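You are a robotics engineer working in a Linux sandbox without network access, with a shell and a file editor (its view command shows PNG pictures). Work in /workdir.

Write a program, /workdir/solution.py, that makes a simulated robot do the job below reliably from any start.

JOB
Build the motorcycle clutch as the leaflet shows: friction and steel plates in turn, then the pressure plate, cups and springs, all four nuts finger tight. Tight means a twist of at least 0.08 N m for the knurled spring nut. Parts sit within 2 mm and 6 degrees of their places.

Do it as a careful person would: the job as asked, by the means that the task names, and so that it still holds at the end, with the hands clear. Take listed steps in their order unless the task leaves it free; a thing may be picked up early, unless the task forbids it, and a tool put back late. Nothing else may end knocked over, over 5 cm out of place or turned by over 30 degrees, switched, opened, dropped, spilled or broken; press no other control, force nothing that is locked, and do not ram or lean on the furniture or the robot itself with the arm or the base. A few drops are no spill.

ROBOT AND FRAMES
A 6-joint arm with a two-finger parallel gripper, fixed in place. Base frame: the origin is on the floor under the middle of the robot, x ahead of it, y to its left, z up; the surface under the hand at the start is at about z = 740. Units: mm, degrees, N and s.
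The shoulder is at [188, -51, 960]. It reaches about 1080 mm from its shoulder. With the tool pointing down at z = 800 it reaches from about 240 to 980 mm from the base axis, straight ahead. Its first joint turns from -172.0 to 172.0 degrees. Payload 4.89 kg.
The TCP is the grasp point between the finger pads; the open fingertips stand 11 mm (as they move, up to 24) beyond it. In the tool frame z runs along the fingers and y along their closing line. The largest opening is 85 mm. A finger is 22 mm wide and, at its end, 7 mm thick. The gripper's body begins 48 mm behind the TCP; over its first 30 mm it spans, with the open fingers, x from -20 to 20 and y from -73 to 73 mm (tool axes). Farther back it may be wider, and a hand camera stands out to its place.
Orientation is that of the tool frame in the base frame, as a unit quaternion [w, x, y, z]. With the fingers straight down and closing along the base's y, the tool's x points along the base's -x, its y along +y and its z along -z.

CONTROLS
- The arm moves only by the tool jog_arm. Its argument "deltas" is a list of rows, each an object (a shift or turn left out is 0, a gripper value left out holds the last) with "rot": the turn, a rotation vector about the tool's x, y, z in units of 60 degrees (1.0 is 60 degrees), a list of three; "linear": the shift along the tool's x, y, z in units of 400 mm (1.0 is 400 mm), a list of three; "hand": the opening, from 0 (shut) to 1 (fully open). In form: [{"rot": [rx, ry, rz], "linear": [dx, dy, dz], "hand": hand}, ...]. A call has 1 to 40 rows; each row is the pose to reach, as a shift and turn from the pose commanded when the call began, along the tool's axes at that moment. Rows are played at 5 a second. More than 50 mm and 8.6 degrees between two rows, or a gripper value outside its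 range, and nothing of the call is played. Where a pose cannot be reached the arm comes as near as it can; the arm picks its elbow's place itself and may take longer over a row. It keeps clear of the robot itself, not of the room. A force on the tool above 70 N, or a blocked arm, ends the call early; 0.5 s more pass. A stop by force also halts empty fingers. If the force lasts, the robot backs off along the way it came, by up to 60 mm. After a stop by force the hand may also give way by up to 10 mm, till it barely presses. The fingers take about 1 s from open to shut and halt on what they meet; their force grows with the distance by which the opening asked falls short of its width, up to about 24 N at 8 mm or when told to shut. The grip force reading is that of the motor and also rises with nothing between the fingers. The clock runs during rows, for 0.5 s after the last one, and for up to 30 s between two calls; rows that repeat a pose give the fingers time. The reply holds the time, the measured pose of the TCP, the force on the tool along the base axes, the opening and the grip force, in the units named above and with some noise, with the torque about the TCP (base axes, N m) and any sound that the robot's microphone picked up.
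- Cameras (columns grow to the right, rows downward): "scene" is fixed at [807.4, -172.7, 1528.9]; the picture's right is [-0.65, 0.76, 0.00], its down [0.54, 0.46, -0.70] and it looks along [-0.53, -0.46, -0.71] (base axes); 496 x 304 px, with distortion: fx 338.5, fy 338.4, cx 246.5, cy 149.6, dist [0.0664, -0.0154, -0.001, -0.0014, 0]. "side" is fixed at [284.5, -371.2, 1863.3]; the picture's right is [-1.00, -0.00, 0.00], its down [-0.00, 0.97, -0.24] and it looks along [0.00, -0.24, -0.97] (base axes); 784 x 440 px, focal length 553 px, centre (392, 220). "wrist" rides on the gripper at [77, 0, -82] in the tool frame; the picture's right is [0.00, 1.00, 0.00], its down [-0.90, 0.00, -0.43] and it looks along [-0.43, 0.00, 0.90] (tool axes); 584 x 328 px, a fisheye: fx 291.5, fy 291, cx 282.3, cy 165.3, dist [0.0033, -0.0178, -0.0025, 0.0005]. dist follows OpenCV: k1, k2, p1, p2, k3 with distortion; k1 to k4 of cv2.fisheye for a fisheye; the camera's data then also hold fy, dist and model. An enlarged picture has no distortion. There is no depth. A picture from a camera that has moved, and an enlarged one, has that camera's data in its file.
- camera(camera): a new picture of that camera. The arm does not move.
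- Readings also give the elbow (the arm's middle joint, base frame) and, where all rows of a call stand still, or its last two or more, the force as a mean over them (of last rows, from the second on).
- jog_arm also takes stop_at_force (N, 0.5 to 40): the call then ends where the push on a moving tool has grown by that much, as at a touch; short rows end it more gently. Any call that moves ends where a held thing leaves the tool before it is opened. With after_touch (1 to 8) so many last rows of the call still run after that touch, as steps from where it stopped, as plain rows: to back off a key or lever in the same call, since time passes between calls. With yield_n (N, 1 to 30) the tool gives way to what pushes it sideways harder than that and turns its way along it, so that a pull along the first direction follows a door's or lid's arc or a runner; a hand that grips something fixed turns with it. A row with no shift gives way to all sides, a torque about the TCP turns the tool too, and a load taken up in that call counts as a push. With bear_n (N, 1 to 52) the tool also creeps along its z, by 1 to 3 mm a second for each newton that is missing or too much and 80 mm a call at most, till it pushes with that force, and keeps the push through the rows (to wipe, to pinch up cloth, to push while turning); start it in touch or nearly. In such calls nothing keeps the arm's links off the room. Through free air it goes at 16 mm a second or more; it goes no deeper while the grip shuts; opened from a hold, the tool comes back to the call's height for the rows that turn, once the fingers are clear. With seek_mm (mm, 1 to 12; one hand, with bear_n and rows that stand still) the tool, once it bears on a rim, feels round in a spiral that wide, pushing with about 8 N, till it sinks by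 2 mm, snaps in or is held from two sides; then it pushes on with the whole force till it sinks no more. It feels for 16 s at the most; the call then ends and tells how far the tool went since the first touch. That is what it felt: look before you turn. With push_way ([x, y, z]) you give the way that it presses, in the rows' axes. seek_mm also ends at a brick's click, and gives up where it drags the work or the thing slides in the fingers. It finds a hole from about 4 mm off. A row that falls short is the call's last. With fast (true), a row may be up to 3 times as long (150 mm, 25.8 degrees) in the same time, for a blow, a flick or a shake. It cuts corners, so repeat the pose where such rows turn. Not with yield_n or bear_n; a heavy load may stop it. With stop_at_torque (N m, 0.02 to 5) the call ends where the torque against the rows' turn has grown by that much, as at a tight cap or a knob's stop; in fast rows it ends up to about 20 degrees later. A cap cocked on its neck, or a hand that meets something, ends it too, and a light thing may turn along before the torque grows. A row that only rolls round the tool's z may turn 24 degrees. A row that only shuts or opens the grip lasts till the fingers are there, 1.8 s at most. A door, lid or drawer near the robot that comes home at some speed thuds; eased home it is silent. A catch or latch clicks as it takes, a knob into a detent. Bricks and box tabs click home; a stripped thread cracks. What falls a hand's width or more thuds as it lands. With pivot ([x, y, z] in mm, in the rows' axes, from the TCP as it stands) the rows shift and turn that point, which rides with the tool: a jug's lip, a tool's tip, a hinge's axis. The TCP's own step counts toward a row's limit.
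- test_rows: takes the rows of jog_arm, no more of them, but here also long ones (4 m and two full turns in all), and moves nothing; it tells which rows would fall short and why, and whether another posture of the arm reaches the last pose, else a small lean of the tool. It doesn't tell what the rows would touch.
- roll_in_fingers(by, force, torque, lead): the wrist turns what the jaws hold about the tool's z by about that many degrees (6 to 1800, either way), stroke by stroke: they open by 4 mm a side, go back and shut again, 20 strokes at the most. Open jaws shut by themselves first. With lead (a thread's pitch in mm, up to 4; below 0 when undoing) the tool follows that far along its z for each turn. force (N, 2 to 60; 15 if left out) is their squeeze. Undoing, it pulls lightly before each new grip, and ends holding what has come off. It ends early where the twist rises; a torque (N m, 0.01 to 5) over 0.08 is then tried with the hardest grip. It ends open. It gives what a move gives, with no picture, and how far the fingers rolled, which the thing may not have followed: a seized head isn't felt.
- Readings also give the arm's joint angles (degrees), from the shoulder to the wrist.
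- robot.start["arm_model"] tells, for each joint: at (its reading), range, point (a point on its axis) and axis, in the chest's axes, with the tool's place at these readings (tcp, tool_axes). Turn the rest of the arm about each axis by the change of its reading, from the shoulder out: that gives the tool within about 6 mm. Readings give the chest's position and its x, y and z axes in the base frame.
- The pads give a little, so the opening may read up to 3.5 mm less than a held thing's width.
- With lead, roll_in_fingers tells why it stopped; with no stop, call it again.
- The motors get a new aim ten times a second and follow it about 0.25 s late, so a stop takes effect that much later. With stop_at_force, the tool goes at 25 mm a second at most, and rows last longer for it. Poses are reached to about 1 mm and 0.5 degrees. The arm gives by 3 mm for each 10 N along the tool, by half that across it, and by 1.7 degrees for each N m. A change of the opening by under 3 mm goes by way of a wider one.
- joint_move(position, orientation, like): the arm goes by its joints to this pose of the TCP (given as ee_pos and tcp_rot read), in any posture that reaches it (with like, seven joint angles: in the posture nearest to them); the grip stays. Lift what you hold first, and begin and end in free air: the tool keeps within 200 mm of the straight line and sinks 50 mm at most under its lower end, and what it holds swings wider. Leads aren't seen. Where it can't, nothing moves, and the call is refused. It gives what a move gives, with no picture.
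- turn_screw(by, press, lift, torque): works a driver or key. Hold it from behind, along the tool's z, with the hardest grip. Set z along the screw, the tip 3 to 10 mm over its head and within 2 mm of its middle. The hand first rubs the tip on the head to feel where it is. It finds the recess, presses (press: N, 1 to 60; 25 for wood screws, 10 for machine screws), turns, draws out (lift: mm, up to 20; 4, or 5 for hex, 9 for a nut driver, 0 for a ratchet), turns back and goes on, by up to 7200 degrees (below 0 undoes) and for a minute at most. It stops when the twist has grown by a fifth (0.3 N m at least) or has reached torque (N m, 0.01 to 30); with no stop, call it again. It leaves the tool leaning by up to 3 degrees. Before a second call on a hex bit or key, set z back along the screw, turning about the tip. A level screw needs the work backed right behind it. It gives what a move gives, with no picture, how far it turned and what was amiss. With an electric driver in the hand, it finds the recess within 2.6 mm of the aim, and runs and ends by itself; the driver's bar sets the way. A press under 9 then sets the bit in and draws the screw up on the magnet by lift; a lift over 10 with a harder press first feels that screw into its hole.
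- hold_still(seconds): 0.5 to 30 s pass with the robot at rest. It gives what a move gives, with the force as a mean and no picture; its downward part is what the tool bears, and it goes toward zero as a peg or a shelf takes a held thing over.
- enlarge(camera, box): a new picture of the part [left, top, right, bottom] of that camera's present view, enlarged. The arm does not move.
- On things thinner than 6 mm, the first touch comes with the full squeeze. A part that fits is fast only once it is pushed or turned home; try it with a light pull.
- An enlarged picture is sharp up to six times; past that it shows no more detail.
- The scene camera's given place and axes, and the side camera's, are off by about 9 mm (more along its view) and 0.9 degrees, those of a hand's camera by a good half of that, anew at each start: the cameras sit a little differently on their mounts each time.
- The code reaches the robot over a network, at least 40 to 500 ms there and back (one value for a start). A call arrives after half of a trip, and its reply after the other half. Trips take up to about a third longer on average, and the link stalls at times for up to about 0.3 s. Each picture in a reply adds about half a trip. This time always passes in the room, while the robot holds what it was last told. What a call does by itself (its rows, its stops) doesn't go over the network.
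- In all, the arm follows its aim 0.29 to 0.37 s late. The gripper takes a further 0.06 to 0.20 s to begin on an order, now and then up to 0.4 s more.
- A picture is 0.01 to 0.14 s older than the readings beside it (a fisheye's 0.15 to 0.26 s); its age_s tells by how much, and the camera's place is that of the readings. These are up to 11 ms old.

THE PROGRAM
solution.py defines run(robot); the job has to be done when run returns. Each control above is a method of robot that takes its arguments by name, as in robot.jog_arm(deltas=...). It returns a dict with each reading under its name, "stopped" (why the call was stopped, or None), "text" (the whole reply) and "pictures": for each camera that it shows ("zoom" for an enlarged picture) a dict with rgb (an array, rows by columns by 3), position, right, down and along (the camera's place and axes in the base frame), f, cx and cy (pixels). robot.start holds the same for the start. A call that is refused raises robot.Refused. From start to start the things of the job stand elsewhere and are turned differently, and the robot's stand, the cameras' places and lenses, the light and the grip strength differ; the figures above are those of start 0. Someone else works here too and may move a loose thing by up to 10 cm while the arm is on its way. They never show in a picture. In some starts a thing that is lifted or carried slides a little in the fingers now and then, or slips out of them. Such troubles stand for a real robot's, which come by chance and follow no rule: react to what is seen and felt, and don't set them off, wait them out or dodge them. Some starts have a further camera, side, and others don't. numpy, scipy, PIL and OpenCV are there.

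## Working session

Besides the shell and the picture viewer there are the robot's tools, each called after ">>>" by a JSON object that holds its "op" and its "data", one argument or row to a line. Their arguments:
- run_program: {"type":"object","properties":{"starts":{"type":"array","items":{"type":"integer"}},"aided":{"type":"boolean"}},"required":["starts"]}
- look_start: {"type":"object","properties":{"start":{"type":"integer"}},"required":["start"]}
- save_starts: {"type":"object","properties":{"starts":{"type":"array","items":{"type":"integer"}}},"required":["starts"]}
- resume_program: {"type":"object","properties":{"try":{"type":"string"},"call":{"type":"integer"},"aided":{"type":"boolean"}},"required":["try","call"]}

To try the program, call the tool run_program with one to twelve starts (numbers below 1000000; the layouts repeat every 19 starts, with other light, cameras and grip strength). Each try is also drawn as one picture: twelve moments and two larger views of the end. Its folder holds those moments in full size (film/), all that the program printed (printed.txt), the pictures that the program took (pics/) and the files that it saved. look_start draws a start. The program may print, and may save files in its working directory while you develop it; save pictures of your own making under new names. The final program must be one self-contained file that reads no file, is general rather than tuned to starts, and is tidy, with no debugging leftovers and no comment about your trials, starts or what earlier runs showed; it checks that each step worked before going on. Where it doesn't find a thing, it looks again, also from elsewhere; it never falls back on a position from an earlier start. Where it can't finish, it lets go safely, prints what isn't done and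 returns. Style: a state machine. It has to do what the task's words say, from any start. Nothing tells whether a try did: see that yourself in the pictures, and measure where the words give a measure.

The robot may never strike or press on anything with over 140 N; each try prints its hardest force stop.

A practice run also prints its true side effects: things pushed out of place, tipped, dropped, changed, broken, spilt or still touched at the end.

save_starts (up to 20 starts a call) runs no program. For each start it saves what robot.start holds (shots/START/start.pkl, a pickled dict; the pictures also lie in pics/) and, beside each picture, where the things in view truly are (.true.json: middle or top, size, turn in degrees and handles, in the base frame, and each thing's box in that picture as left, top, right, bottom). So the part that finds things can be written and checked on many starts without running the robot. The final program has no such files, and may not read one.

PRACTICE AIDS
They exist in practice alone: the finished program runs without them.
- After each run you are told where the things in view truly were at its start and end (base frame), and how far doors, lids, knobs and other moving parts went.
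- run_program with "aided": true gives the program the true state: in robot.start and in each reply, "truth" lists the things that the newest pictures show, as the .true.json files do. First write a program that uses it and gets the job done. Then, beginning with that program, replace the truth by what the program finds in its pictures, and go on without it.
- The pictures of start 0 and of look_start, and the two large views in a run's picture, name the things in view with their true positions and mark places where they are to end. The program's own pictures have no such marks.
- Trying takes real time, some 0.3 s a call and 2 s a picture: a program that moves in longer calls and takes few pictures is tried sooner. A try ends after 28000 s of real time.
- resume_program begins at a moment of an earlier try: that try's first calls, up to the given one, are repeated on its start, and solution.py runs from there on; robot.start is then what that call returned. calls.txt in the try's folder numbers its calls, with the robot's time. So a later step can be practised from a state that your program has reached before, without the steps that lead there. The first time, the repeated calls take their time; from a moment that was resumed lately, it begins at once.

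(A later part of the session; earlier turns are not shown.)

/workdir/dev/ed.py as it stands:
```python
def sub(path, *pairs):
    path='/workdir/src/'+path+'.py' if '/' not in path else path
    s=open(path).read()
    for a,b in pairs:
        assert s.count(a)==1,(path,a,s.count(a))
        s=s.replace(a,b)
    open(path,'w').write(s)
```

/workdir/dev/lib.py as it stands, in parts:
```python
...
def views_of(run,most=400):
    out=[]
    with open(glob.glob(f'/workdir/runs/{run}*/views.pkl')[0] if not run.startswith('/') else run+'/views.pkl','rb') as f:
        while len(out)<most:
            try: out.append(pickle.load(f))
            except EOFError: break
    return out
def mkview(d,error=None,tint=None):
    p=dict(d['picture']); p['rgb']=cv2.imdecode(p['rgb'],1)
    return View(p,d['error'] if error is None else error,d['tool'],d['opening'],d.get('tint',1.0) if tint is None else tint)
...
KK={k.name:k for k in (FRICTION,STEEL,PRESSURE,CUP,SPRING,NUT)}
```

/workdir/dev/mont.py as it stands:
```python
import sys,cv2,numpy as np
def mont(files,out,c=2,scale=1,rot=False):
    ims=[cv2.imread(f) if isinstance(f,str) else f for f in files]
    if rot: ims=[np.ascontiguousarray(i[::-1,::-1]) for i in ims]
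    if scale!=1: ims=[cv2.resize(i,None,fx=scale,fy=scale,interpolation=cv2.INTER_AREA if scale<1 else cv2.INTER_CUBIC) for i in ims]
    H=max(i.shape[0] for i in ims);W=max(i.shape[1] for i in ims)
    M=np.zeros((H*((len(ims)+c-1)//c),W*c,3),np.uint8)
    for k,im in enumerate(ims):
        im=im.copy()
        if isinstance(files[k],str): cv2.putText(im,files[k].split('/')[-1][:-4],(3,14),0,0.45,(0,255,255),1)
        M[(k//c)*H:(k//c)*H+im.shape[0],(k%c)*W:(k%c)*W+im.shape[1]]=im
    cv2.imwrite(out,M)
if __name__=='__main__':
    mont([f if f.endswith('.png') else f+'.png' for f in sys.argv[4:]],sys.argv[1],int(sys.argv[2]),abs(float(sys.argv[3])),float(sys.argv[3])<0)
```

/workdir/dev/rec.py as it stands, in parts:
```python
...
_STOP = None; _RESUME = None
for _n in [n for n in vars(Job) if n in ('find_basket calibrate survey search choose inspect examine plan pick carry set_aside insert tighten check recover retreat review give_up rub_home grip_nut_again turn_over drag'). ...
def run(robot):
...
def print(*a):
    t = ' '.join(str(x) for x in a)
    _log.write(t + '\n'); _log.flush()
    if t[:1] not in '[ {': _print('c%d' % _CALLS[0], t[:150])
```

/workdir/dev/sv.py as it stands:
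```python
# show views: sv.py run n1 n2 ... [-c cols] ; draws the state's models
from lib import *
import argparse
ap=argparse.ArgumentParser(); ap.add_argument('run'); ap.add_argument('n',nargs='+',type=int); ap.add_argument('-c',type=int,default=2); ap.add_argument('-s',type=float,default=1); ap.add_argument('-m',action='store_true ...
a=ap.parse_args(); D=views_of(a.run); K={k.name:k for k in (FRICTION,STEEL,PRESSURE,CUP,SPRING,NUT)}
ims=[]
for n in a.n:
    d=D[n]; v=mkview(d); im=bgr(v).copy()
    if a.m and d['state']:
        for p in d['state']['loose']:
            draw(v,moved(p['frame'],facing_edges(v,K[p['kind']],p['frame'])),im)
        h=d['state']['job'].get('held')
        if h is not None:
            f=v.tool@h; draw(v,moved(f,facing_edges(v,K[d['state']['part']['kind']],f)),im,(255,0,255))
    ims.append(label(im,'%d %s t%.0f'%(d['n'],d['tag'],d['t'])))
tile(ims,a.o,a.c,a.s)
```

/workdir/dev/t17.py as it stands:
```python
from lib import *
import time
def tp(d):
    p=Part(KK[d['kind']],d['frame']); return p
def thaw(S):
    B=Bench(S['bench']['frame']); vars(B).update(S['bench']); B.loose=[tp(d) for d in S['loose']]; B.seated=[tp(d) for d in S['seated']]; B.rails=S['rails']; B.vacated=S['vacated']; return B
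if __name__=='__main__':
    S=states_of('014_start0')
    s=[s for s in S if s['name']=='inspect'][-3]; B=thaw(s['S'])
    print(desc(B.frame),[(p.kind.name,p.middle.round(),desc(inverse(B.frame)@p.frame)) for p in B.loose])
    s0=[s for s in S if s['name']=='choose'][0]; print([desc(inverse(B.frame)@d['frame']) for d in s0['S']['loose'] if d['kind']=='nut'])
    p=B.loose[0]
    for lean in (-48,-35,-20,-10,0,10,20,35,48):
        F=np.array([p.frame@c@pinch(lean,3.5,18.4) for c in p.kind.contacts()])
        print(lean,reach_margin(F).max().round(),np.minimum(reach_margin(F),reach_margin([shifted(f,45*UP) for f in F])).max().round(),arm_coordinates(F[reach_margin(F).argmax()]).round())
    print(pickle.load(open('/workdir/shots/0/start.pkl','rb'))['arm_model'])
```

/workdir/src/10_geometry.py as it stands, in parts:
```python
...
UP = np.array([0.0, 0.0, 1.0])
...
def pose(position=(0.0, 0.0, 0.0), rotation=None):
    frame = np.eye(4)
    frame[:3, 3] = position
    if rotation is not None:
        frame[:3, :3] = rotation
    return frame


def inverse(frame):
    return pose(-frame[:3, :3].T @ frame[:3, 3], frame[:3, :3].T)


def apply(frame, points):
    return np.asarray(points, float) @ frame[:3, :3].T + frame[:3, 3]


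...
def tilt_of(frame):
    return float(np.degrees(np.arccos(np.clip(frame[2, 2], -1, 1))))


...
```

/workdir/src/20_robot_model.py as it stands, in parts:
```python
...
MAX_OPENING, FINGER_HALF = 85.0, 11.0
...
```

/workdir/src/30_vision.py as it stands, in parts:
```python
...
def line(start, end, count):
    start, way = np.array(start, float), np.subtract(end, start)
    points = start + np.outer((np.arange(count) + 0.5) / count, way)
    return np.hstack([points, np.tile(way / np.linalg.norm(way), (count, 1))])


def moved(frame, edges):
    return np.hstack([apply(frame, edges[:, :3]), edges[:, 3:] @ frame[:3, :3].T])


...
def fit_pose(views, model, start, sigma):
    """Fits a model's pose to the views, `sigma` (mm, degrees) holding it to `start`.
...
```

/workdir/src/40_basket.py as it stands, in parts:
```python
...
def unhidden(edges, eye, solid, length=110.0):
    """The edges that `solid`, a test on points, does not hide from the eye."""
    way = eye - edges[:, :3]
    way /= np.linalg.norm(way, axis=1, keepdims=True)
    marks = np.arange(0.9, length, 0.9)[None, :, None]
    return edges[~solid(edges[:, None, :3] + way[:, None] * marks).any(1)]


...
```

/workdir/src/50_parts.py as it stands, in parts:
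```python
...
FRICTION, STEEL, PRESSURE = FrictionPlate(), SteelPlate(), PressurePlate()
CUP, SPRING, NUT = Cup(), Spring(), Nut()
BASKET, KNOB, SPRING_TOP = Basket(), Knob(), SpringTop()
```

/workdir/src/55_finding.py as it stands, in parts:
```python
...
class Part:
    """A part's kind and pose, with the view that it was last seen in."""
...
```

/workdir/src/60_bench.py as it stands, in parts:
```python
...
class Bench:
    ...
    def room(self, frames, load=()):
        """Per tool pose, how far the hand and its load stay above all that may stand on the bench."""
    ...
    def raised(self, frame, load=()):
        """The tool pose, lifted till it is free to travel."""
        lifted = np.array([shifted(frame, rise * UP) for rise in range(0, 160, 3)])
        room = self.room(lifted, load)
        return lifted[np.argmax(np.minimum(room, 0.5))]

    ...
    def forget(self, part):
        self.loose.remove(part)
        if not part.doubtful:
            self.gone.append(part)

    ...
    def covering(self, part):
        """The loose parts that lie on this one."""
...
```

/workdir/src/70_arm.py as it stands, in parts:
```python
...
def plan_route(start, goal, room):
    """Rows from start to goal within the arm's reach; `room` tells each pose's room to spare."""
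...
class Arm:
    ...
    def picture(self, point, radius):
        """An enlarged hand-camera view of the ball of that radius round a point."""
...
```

```bash
cd /workdir/dev; grep -v "fit see_held\|fit pick" ../runs/027_start47/log.txt | cut -c1-160 | sed -n 70,125p; python sv.py 027_start47 40 41 42 43 50 59 -c 3
```

```text
[c213 t469] inspect #4 friction plate (190.3 -7.0 12.9 y41.0 t0.1)
[c216 t473] pick lean 0 sq 1 open 31.7 low 0
[c222 t486] carry 
[c225 t493] insert 
   release [ 0.18 -0.25 -0.08  0.21  0.03 -0.1 ]
[c253 t540] check 
   sits friction plate (-0.3 0.0 0.4 y-0.3 t0.3) a0.79 c1.00
[c256 t543] search 
   sits steel plate (0.2 0.0 -1.8 y-0.6 t0.7) a0.75 c0.00
   fallen []
[c258 t546] search 
   sits steel plate (0.2 0.0 -1.6 y-0.6 t0.8) a0.73 c0.00
   fallen []
[c260 t558] search 
   fallen []
[c262 t570] search 
   fallen []
[c264 t582] search 
   fallen []
[c266 t595] search 
   fallen []
[c268 t608] search 
   fallen []
[c270 t621] search 
   fallen []
[c272 t635] search 
   fallen []
[c274 t648] search 
   fallen []
[c276 t660] search 
   fallen []
[c278 t673] search 
   fallen []
[c280 t687] search 
[c282 t701] inspect #5 pressure plate (-205.5 140.8 14.6 y6.3 t0.6)
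[c284 t706] pick lean 0 sq 1 open 30.7 low 0
[c290 t721] carry 
[c293 t727] set_aside lean 0 to (-189.9 -7.1 12.6 y133.0 t0.4)
   lowered True [0.49 0.37 0.26] [ 0.9 -0.3  1.2]
[c299 t737] inspect #5 steel plate (-189.4 161.7 12.8 y1.9 t0.5)
[c302 t741] pick lean 0 sq 1 open 28.4 low 0
[c309 t757] carry 
[c312 t764] insert 
   release [ 0.09 -0.14 -0.05  0.08  0.03 -0.15]
[c321 t778] check 
   sits steel plate (0.4 0.3 -0.0 y-0.2 t0.2) a0.92 c1.00
[c324 t781] inspect #6 friction plate (376.4 192.2 10.0 y4.0 t5.8)
[c326 t786] pick lean 6 sq 1 open 31.7 low 0
[c332 t800] carry 
[c335 t807] insert 
   release [-0.01 -0.1   0.57  0.1  -0.34  0.01]
[c356 t841] check 
   sits friction plate (-0.1 0.5 0.1 y-0.2 t0.3) a0.89 c1.00
[c359 t845] inspect #7 pressure plate (-189.9 -7.1 12.6 y133.0 t0.4)
[c361 t849] pick lean 0 sq 1 open 30.7 low 0
[c367 t864] carry 
```

View /workdir/v/a.png

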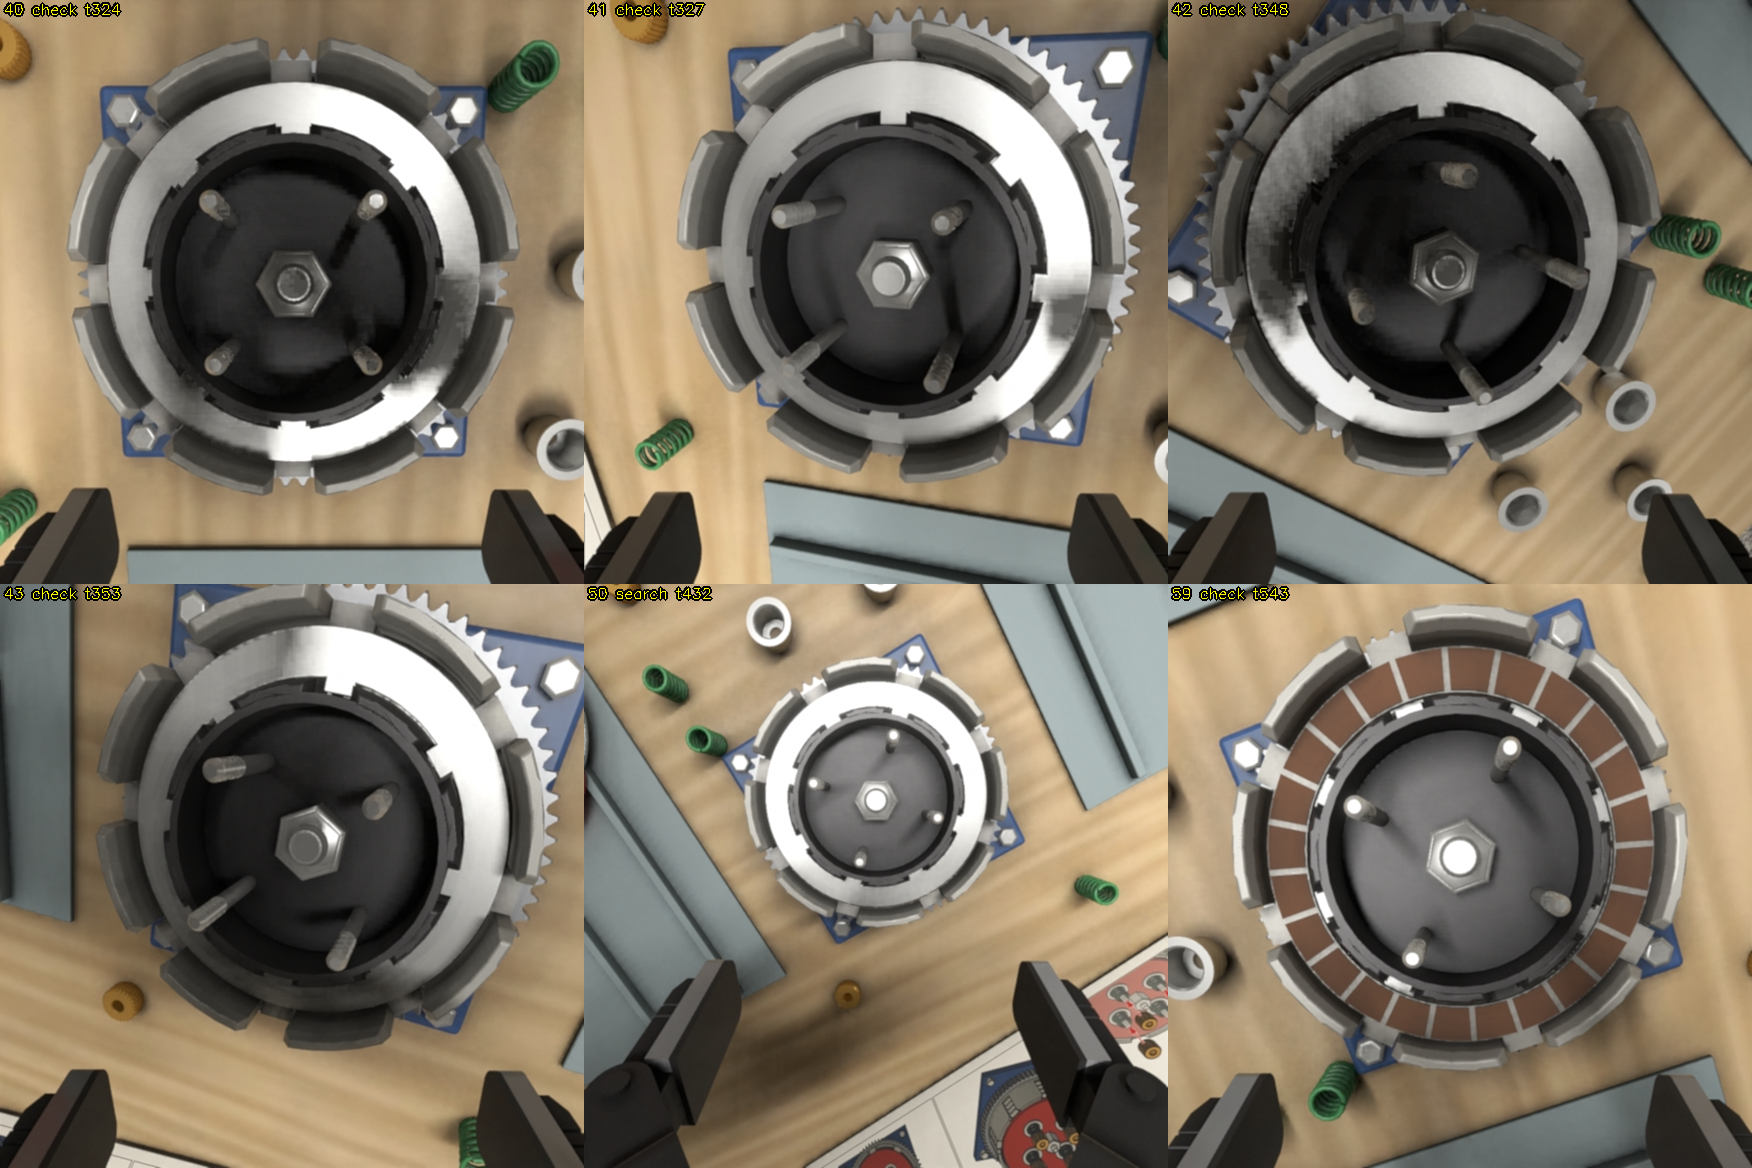

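```bash
cd /workdir; sed -n 1,75p src/40_basket.py; grep -n "def unhidden" -A14 src/*.py; ls -d runs/02[2-7]*
```

```text
# ---------------------------------------------------------------- the basket (origin on the bench)

FLOOR_Z, HUB_Z, WALL_Z, STUD_Z = 32.1, 55.1, 61.6, 81.8
WALL_IN, WALL_OUT, SLOT_HALF = 65.35, 70.4, 7.35
HUB_IN, GROOVE_R, SPLINE_R, GROOVE_HALF = 42.65, 45.45, 49.2, 5.5
BASE_HALF, BASE_Z, GEAR_R, GEAR_Z, STUD_CIRCLE = 75.0, 7.0, 80.0, 27.0, 31.0


def inside_basket(points):
    x, y, z = points[..., 0], points[..., 1], points[..., 2]
    r = np.hypot(x, y)
    aside = abs(r * np.sin(np.radians(wrap(np.degrees(np.arctan2(y, x)), 45.0))))
    skin = 0.3
    top = WALL_Z - 0.5 - 2 * np.maximum(0, np.maximum(WALL_IN + 2 - r, SLOT_HALF + 2.5 - aside))
    wall = (r > WALL_IN + skin) & (aside > SLOT_HALF + skin) & (z < top)
    spline = (r < SPLINE_R - skin) & (aside > GROOVE_HALF + skin) & (z < HUB_Z - 2.5)
    hub = (r > HUB_IN + skin) & (z < HUB_Z - skin) & ((r < GROOVE_R - skin) | spline)
    corner = STUD_CIRCLE / np.sqrt(2)
    stud = (np.hypot(abs(x) - corner, abs(y) - corner) < 3.3) & (z < STUD_Z - 1)
    return (r < WALL_OUT - skin) & (wall | (z < FLOOR_Z - skin)) | hub | stud


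def unhidden(edges, eye, solid, length=110.0):
    """The edges that `solid`, a test on points, does not hide from the eye."""
    way = eye - edges[:, :3]
    way /= np.linalg.norm(way, axis=1, keepdims=True)
    marks = np.arange(0.9, length, 0.9)[None, :, None]
    return edges[~solid(edges[:, None, :3] + way[:, None] * marks).any(1)]


class Basket:
    def __init__(self):
        outer, inner = (np.sqrt(r * r - SLOT_HALF ** 2) for r in (WALL_OUT, WALL_IN))
        spline = np.sqrt(SPLINE_R ** 2 - GROOVE_HALF ** 2)
        sector = [arc(WALL_IN, FLOOR_Z + 0.2, 8, 37, 8), arc(WALL_OUT, FLOOR_Z, -4.5, 4.5, 3),
                  arc(SPLINE_R, FLOOR_Z + 0.4, 8.5, 36.5, 6), arc(HUB_IN, HUB_Z, 0, 45, 8),
                  arc(GROOVE_R, HUB_Z, -4, 4, 2)]
        for side in (-1, 1):
            slot, groove = side * SLOT_HALF, side * GROOVE_HALF
            sector += [line((outer, slot, 35), (outer, slot, 55), 4),
                       line((inner, slot, 35), (inner, slot, 55), 4),
                       line((spline, groove, 35), (spline, groove, 51), 3),
                       line((65.5, slot, FLOOR_Z), (69, slot, FLOOR_Z), 2)]
        self.all = np.vstack([around(sector, 8), arc(5.55, 47.7, count=16),
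                              around([arc(1.8, STUD_Z, count=8) + [STUD_CIRCLE, 0, 0, 0, 0, 0]], 4, 45)])

    def edges(self, eye):
        return unhidden(self.all, eye, inside_basket)


def spot_basket(view, middle, half, step):
    """Places where a dark hub stands on a blue square amid wood: (score, pose), best first."""
    chart = Chart(view, pose([middle[0], middle[1], ROUGH_BENCH_Z + BASE_Z]), half, step)
    hub = Chart(view, pose([middle[0], middle[1], ROUGH_BENCH_Z + 45]), half, step)
    red, green, blue = shares(chart.rgb)
    light = chart.rgb.mean(2)
    x, y = chart.grid(150)
    r = np.hypot(x, y)

    def mean_over(image, zone):
        return correlate(image * chart.seen, zone) / np.maximum(correlate(chart.seen, zone), 0.3 * zone.sum())

    level = mean_over(light, (r > 110) & (r < 150)) + 1
    wood = soft(red - blue, 0.04, 0.1)
    plate = soft(blue - red, 0.0, 0.12) * soft(blue - green, 0.0, 0.06) * soft(light / level, 0.9, 0.7)
    dark = soft(mean_over(hub.rgb.mean(2), (r > 18) & (r < 42)) / level, 0.75, 0.35)
    evidence = dark * mean_over(plate, (r > 75) & (r < 103)) * mean_over(wood, (r > 105) & (r < 140)) * hub.seen
    found = []
    for _, row, column in peaks(np.maximum(evidence, 0), 0.004, 80 / step)[:5]:
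        near = (np.hypot(chart.x - chart.x[row, column], chart.y - chart.y[row, column]) < 20) * dark
        best = (0.0, None)
        for yaw in np.arange(0, 90, 3.0):
            c, s, _ = heading(yaw)
src/40_basket.py:25:def unhidden(edges, eye, solid, length=110.0):
src/40_basket.py-26-    """The edges that `solid`, a test on points, does not hide from the eye."""
src/40_basket.py-27-    way = eye - edges[:, :3]
src/40_basket.py-28-    way /= np.linalg.norm(way, axis=1, keepdims=True)
src/40_basket.py-29-    marks = np.arange(0.9, length, 0.9)[None, :, None]
src/40_basket.py-30-    return edges[~solid(edges[:, None, :3] + way[:, None] * marks).any(1)]
src/40_basket.py-31-
src/40_basket.py-32-
src/40_basket.py-33-class Basket:
src/40_basket.py-34-    def __init__(self):
src/40_basket.py-35-        outer, inner = (np.sqrt(r * r - SLOT_HALF ** 2) for r in (WALL_OUT, WALL_IN))
src/40_basket.py-36-        spline = np.sqrt(SPLINE_R ** 2 - GROOVE_HALF ** 2)
src/40_basket.py-37-        sector = [arc(WALL_IN, FLOOR_Z + 0.2, 8, 37, 8), arc(WALL_OUT, FLOOR_Z, -4.5, 4.5, 3),
src/40_basket.py-38-                  arc(SPLINE_R, FLOOR_Z + 0.4, 8.5, 36.5, 6), arc(HUB_IN, HUB_Z, 0, 45, 8),
src/40_basket.py-39-                  arc(GROOVE_R, HUB_Z, -4, 4, 2)]
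runs/022_start15
runs/022_start16
runs/023_start16
runs/024_start27
runs/024_start28
runs/025_start29
runs/025_start30
runs/025_start31
runs/025_start32
runs/025_start33
runs/025_start34
runs/025_start35
runs/025_start36
runs/026_start37
runs/026_start38
runs/026_start39
runs/026_start40
runs/027_start41
runs/027_start42
runs/027_start43
runs/027_start44
runs/027_start45
runs/027_start46
runs/027_start47
runs/027_start48
```

```bash
cd /workdir/dev; cat > t47.py <<'E'
from lib import *
from t17 import thaw
import os,sys
from multiprocessing import Pool
class InPack:
    def __init__(self, kind, height):
        self.lift, self.outline = pose(height * UP), moved(pose(height * UP), kind.outline)
    def edges(self, eye):
        return moved(inverse(self.lift), unhidden(self.outline, apply(self.lift, eye), inside_basket, 45))
def one(run):
    out=[]
    for d in views_of(run):
        s=d['state']
        if d['tag']=='check' and s['part']['kind'] in('steel plate','friction plate'):
            k=KK[s['part']['kind']]; seat=s['job']['place']; v=mkview(d); z=s['bench']['z']
            r=[]
            for m in (k,InPack(k,seat[2,3]-z)):
                f,a=fit_pose([v],m,seat,k.seat_sigma); o=inverse(seat)@f
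                r+=[np.hypot(*o[:2,3]),o[2,3],tilt_of(o),a]
            out.append((run,d['n'],k.name[:3],len(s['seated']),np.array(r)))
    return out
if __name__=='__main__':
    runs=[os.path.basename(p) for p in sorted(glob.glob('/workdir/runs/02[5-7]*'))]
    R=[x for o in Pool(4).map(one,runs) for x in o]
    ok=lambda r:(r[0]<2 and abs(r[1])<1.6 and r[2]<2.5 and r[3]>0.45)
    for x in R:
        if not ok(x[4][:4]) or not ok(x[4][4:]): print(*x,ok(x[4][:4]),ok(x[4][4:]))
    for k in('ste','fri'):
        A=np.array([x[4] for x in R if x[2]==k and ok(x[4][4:])]); print(k,len(A),A.mean(0),A.std(0),A.min(0),A.max(0))
E
nproc; time python t47.py
```

```text
2
025_start31 43 ste 3 [0.41 2.98 2.38 0.55 0.56 0.18 0.16 0.98] False True
025_start31 44 ste 3 [0.32 4.01 4.58 0.57 0.17 0.27 0.21 0.97] False True
025_start31 45 ste 3 [ 0.57  3.86  5.16  0.56  0.57 -0.09  0.15  0.94] False True
025_start31 46 ste 3 [0.48 3.52 3.82 0.58 0.38 0.03 0.09 0.96] False True
025_start31 47 ste 3 [0.62 3.74 4.9  0.61 0.6  0.17 0.14 0.99] False True
025_start31 48 ste 3 [0.74 3.04 3.58 0.59 0.71 0.02 0.17 0.97] False True
025_start31 49 ste 3 [ 0.51  3.75  4.54  0.56  0.42 -0.11  0.29  0.96] False True
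025_start31 50 ste 3 [0.12 3.6  4.6  0.54 0.54 0.19 0.03 0.94] False True
025_start31 51 ste 3 [0.5  3.55 3.84 0.59 0.47 0.2  0.2  0.94] False True
025_start32 28 ste 1 [ 0.51 -0.11  2.77  0.59  0.24 -0.36  0.74  0.88] False True
025_start33 42 ste 3 [ 0.2   1.56  1.63  0.43  0.24 -0.19  0.31  0.97] False True
025_start33 43 ste 3 [0.28 4.03 4.48 0.51 0.27 0.03 0.1  0.93] False True
025_start33 44 ste 3 [ 0.48  2.69  4.13  0.63  0.58 -0.24  0.11  0.91] False True
025_start33 45 ste 3 [0.12 4.52 4.37 0.48 0.2  0.17 0.28 0.95] False True
025_start33 46 ste 3 [ 0.48  3.08  3.96  0.6   0.42 -0.26  0.16  0.97] False True
025_start33 47 ste 3 [ 0.28  3.21  3.91  0.58  0.19 -0.04  0.02  0.97] False True
025_start34 56 ste 5 [0.97 3.69 3.28 1.   0.97 3.7  3.26 1.  ] False False
025_start34 57 ste 5 [1.   3.62 3.2  1.   1.   3.64 3.18 1.  ] False False
025_start35 28 ste 1 [ 0.11  9.79  0.15  0.5   0.3  -0.4   0.57  0.9 ] False True
025_start36 61 ste 5 [1.02 4.24 3.56 1.   1.02 4.27 3.5  0.99] False False
025_start36 62 ste 5 [1.   4.22 3.6  0.98 1.   4.25 3.54 0.98] False False
026_start40 41 ste 3 [ 0.16  2.71  3.82  0.6   0.19 -0.28  0.2   0.94] False True
027_start41 28 ste 1 [ 0.26  9.48  0.38  0.51  0.31 -0.31  1.35  0.89] False True
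027_start43 46 ste 3 [ 0.27  3.69  3.72  0.57  0.39 -0.01  0.32  0.92] False True
027_start45 28 ste 1 [ 0.11 10.82  9.74  0.76  0.12 10.76  9.71  0.96] False False
027_start45 29 ste 1 [ 0.79 12.3   5.02  0.5   0.33 10.74  9.76  0.95] False False
027_start45 44 ste 3 [ 0.41  3.63  4.53  0.56  0.3  -0.23  0.24  0.96] False True
027_start45 45 ste 3 [ 0.29  3.16  4.18  0.59  0.28 -0.35  0.05  0.96] False True
027_start46 32 ste 1 [ 0.31 10.88  9.72  0.77  0.12 10.87  8.79  0.94] False False
027_start46 33 ste 1 [ 0.37 10.65  9.71  0.83  0.39 10.91  9.72  0.98] False False
027_start47 28 ste 1 [ 0.27 11.03  9.99  0.81  0.36 11.11  9.6   0.93] False False
027_start47 29 ste 1 [ 0.49 11.09 10.07  0.94  0.67 11.38  9.45  0.98] False False
027_start47 40 ste 3 [ 0.03  2.42  2.58  0.44  0.1  -0.33  0.1   0.85] False True
027_start47 41 ste 3 [ 0.34  4.37  4.28  0.48  0.28 -0.17  0.19  0.96] False True
027_start47 42 ste 3 [0.39 3.96 4.85 0.45 0.29 0.27 0.12 0.9 ] False True
027_start47 43 ste 3 [ 0.17  3.47  4.66  0.56  0.15 -0.05  0.2   0.96] False True
027_start47 44 ste 3 [ 0.27  3.87  4.84  0.53  0.18 -0.13  0.1   0.94] False True
027_start47 45 ste 3 [0.33 3.38 4.09 0.59 0.33 0.1  0.25 0.97] False True
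027_start47 46 ste 3 [ 0.3   3.22  4.03  0.56  0.33 -0.19  0.16  0.94] False True
027_start47 47 ste 3 [0.34 2.96 5.34 0.54 0.3  0.11 0.21 0.9 ] False True
027_start47 48 ste 3 [0.27 3.35 4.44 0.51 0.42 0.16 0.09 0.97] False True
027_start47 49 ste 3 [ 0.35  3.6   5.15  0.52  0.32 -0.12  0.05  0.96] False True
027_start48 28 ste 1 [ 0.15 10.61  9.68  0.8   0.23 10.59  9.34  0.97] False False
027_start48 29 ste 1 [ 0.12 10.65  9.83  0.81  0.11 10.6   9.85  1.  ] False False
ste 90 [ 0.41  1.29  1.59  0.67  0.42 -0.06  0.23  0.94] [0.19 2.07 1.87 0.16 0.18 0.24 0.2  0.04] [ 0.03 -0.64  0.04  0.43  0.1  -0.65  0.02  0.8 ] [0.93 9.79 5.34 1.   0.9  0.44 1.35 1.  ]
fri 79 [0.46 0.03 0.22 0.85 0.46 0.03 0.22 0.88] [0.21 0.3  0.15 0.05 0.21 0.31 0.14 0.05] [ 0.05 -0.59  0.02  0.76  0.05 -0.65  0.01  0.77] [0.99 0.79 0.85 0.95 0.99 0.82 0.8  0.96]
real	0m50.389s
user	1m33.788s
sys	0m3.440s
```

```bash
cd /workdir/dev; cat ed.py; cat mk.sh fin.sh; python - <<'E'
from ed import sub
sub('50_parts',('''class Knob:
''','''class InPack:
    """What the hub and the wall leave in sight of a plate that lies at this height in the basket."""

    def __init__(self, kind, height):
        self.lift, self.colour = pose(height * UP), kind.colour
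        self.outline = moved(self.lift, kind.outline)

    def edges(self, eye):
        return moved(inverse(self.lift), unhidden(self.outline, apply(self.lift, eye), inside_basket, 45))


class Knob:
'''))
sub('55_finding',('''        self.failures, self.last_seen, self.doubtful = 0, view, False
''','''        self.failures, self.last_seen, self.doubtful, self.put_down = 0, view, False, False
'''),('''    colour = kind.colour(view, frame)
    support''','''    sight = apply(inverse(frame), view.origin)
    if not isinstance(kind, Round) and sight[2] < 0.4 * np.linalg.norm(sight):
        return None
    colour = kind.colour(view, frame)
    support'''),('''"""The part, if its fitted edges and its colour bear it out."""''','''"""The part, if its fitted edges and its colour bear it out. A plate seen edge on is just a line."""'''))
sub('80_job',('''    def go(self, goal, opening=None):
        """Travels to the goal, high enough to pass over everything."""
        arm, bench, load = self.arm, self.bench, self.load()
        start, end = bench.raised(arm.aim, load), bench.raised(goal, load)
        route = plan_route(start, end, lambda frames: bench.room(frames, load))
        if route is None:
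''','''    def route_to(self, goal):
        """The two ends of a way to the goal that is high enough to pass over everything, and its rows."""
        bench, load = self.bench, self.load()
        start, end = bench.raised(self.arm.aim, load), bench.raised(goal, load)
        return start, end, plan_route(start, end, lambda frames: bench.room(frames, load))

    def go(self, goal, opening=None):
        arm = self.arm
        start, end, route = self.route_to(goal)
        if route is None:
'''),('''        if not np.isfinite(costs.min()):
            return None
        self.go(frames[np.argmin(costs)], MAX_OPENING)
        return self.arm.picture(point, radius)
''','''        for k in np.argsort(costs)[:16:3]:
            if np.isfinite(costs[k]) and self.route_to(frames[k])[2]:
                self.go(frames[k], MAX_OPENING)
                return self.arm.picture(point, radius)
        return None
'''),('''            print(f'a {kind.name} is nowhere to be found')
            return self.retreat
''','''            print(f'a {kind.name} is nowhere to be found')
            return self.retreat
        lids = [part for part in bench.loose if part.kind is PRESSURE and not part.put_down]
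        if lids and isinstance(kind, Plate) and (attempt or kind is not self.dropped):
            return self.suspect_under(lids[0], kind)
'''),('''    def missing(self):
''','''    def suspect_under(self, lid, kind):
        """Supposes a plate under the pressure plate, so that this is moved away."""
        part = Part(kind, lid.frame @ pose(-kind.height * UP))
        part.doubtful = lid.put_down = True
        self.bench.loose.append(part)
        return self.choose

    def missing(self):
'''),('''        if part in bench.loose and part.last_seen is not view:
            bench.forget''','''        if part in bench.loose and part.last_seen is not view and not bench.covering(part):
            bench.forget'''),
('''        part.frame, part.view, part.failures, part.doubtful = self.place, None, 0, small
''','''        part.frame, part.view, part.failures, part.doubtful, part.put_down = self.place, None, 0, small, True
'''),
('''        model = SPRING_TOP if kind is SPRING else kind
''','''        model = InPack(kind, seat[2, 3] - self.bench.z) if isinstance(kind, Plate) else SPRING_TOP if kind is SPRING else kind
'''),('''        elif arm.opening < 1 and self.grip:
''','''        elif self.part in self.bench.loose and self.part.doubtful:
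            self.bench.forget(self.part)
        elif arm.opening < 1 and self.grip:
'''))
E
grep -n "lies_on" -A8 ../src/60_bench.py | tail -8
```

```text
def sub(path, *pairs):
    path='/workdir/src/'+path+'.py' if '/' not in path else path
    s=open(path).read()
    for a,b in pairs:
        assert s.count(a)==1,(path,a,s.count(a))
        s=s.replace(a,b)
    open(path,'w').write(s)
#!/bin/bash
# usage: mk.sh ['extra python']
cd /workdir; cat src/[0-9]*.py dev/rec.py > solution.py; echo "$1" >> solution.py; python3 -c "import ast;ast.parse(open('solution.py').read())"
#!/bin/bash
cd /workdir; cat src/[0-9]*.py | grep -v "# DEV$" > solution.py; python3 -c "import ast;ast.parse(open('solution.py').read())"; wc solution.py
164:                and self.lies_on(other, own)]
165-
166-    @staticmethod
167:    def lies_on(other, points):
168-        theirs = other.shell
169-        distance, nearest = cKDTree(points[:, :2]).query(theirs[:, :2], distance_upper_bound=2.0)
170-        over = np.isfinite(distance)
171-        return over.sum() > 2 and np.median(theirs[over, 2] - points[nearest[over], 2]) > 0.5
```

```bash
cd /workdir/dev; sed -i 's/put_down/cleared/g' ../src/*.py; python - <<'E'
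from ed import sub
sub('80_job',('part.last_seen is not view and not bench.covering(part):','part.last_seen is not view and (part.doubtful or not bench.covering(part)):'))
E
sed -i "s/turn_over drag')/turn_over drag')/" rec.py; ./mk.sh ""
```

```text
(no output)
```

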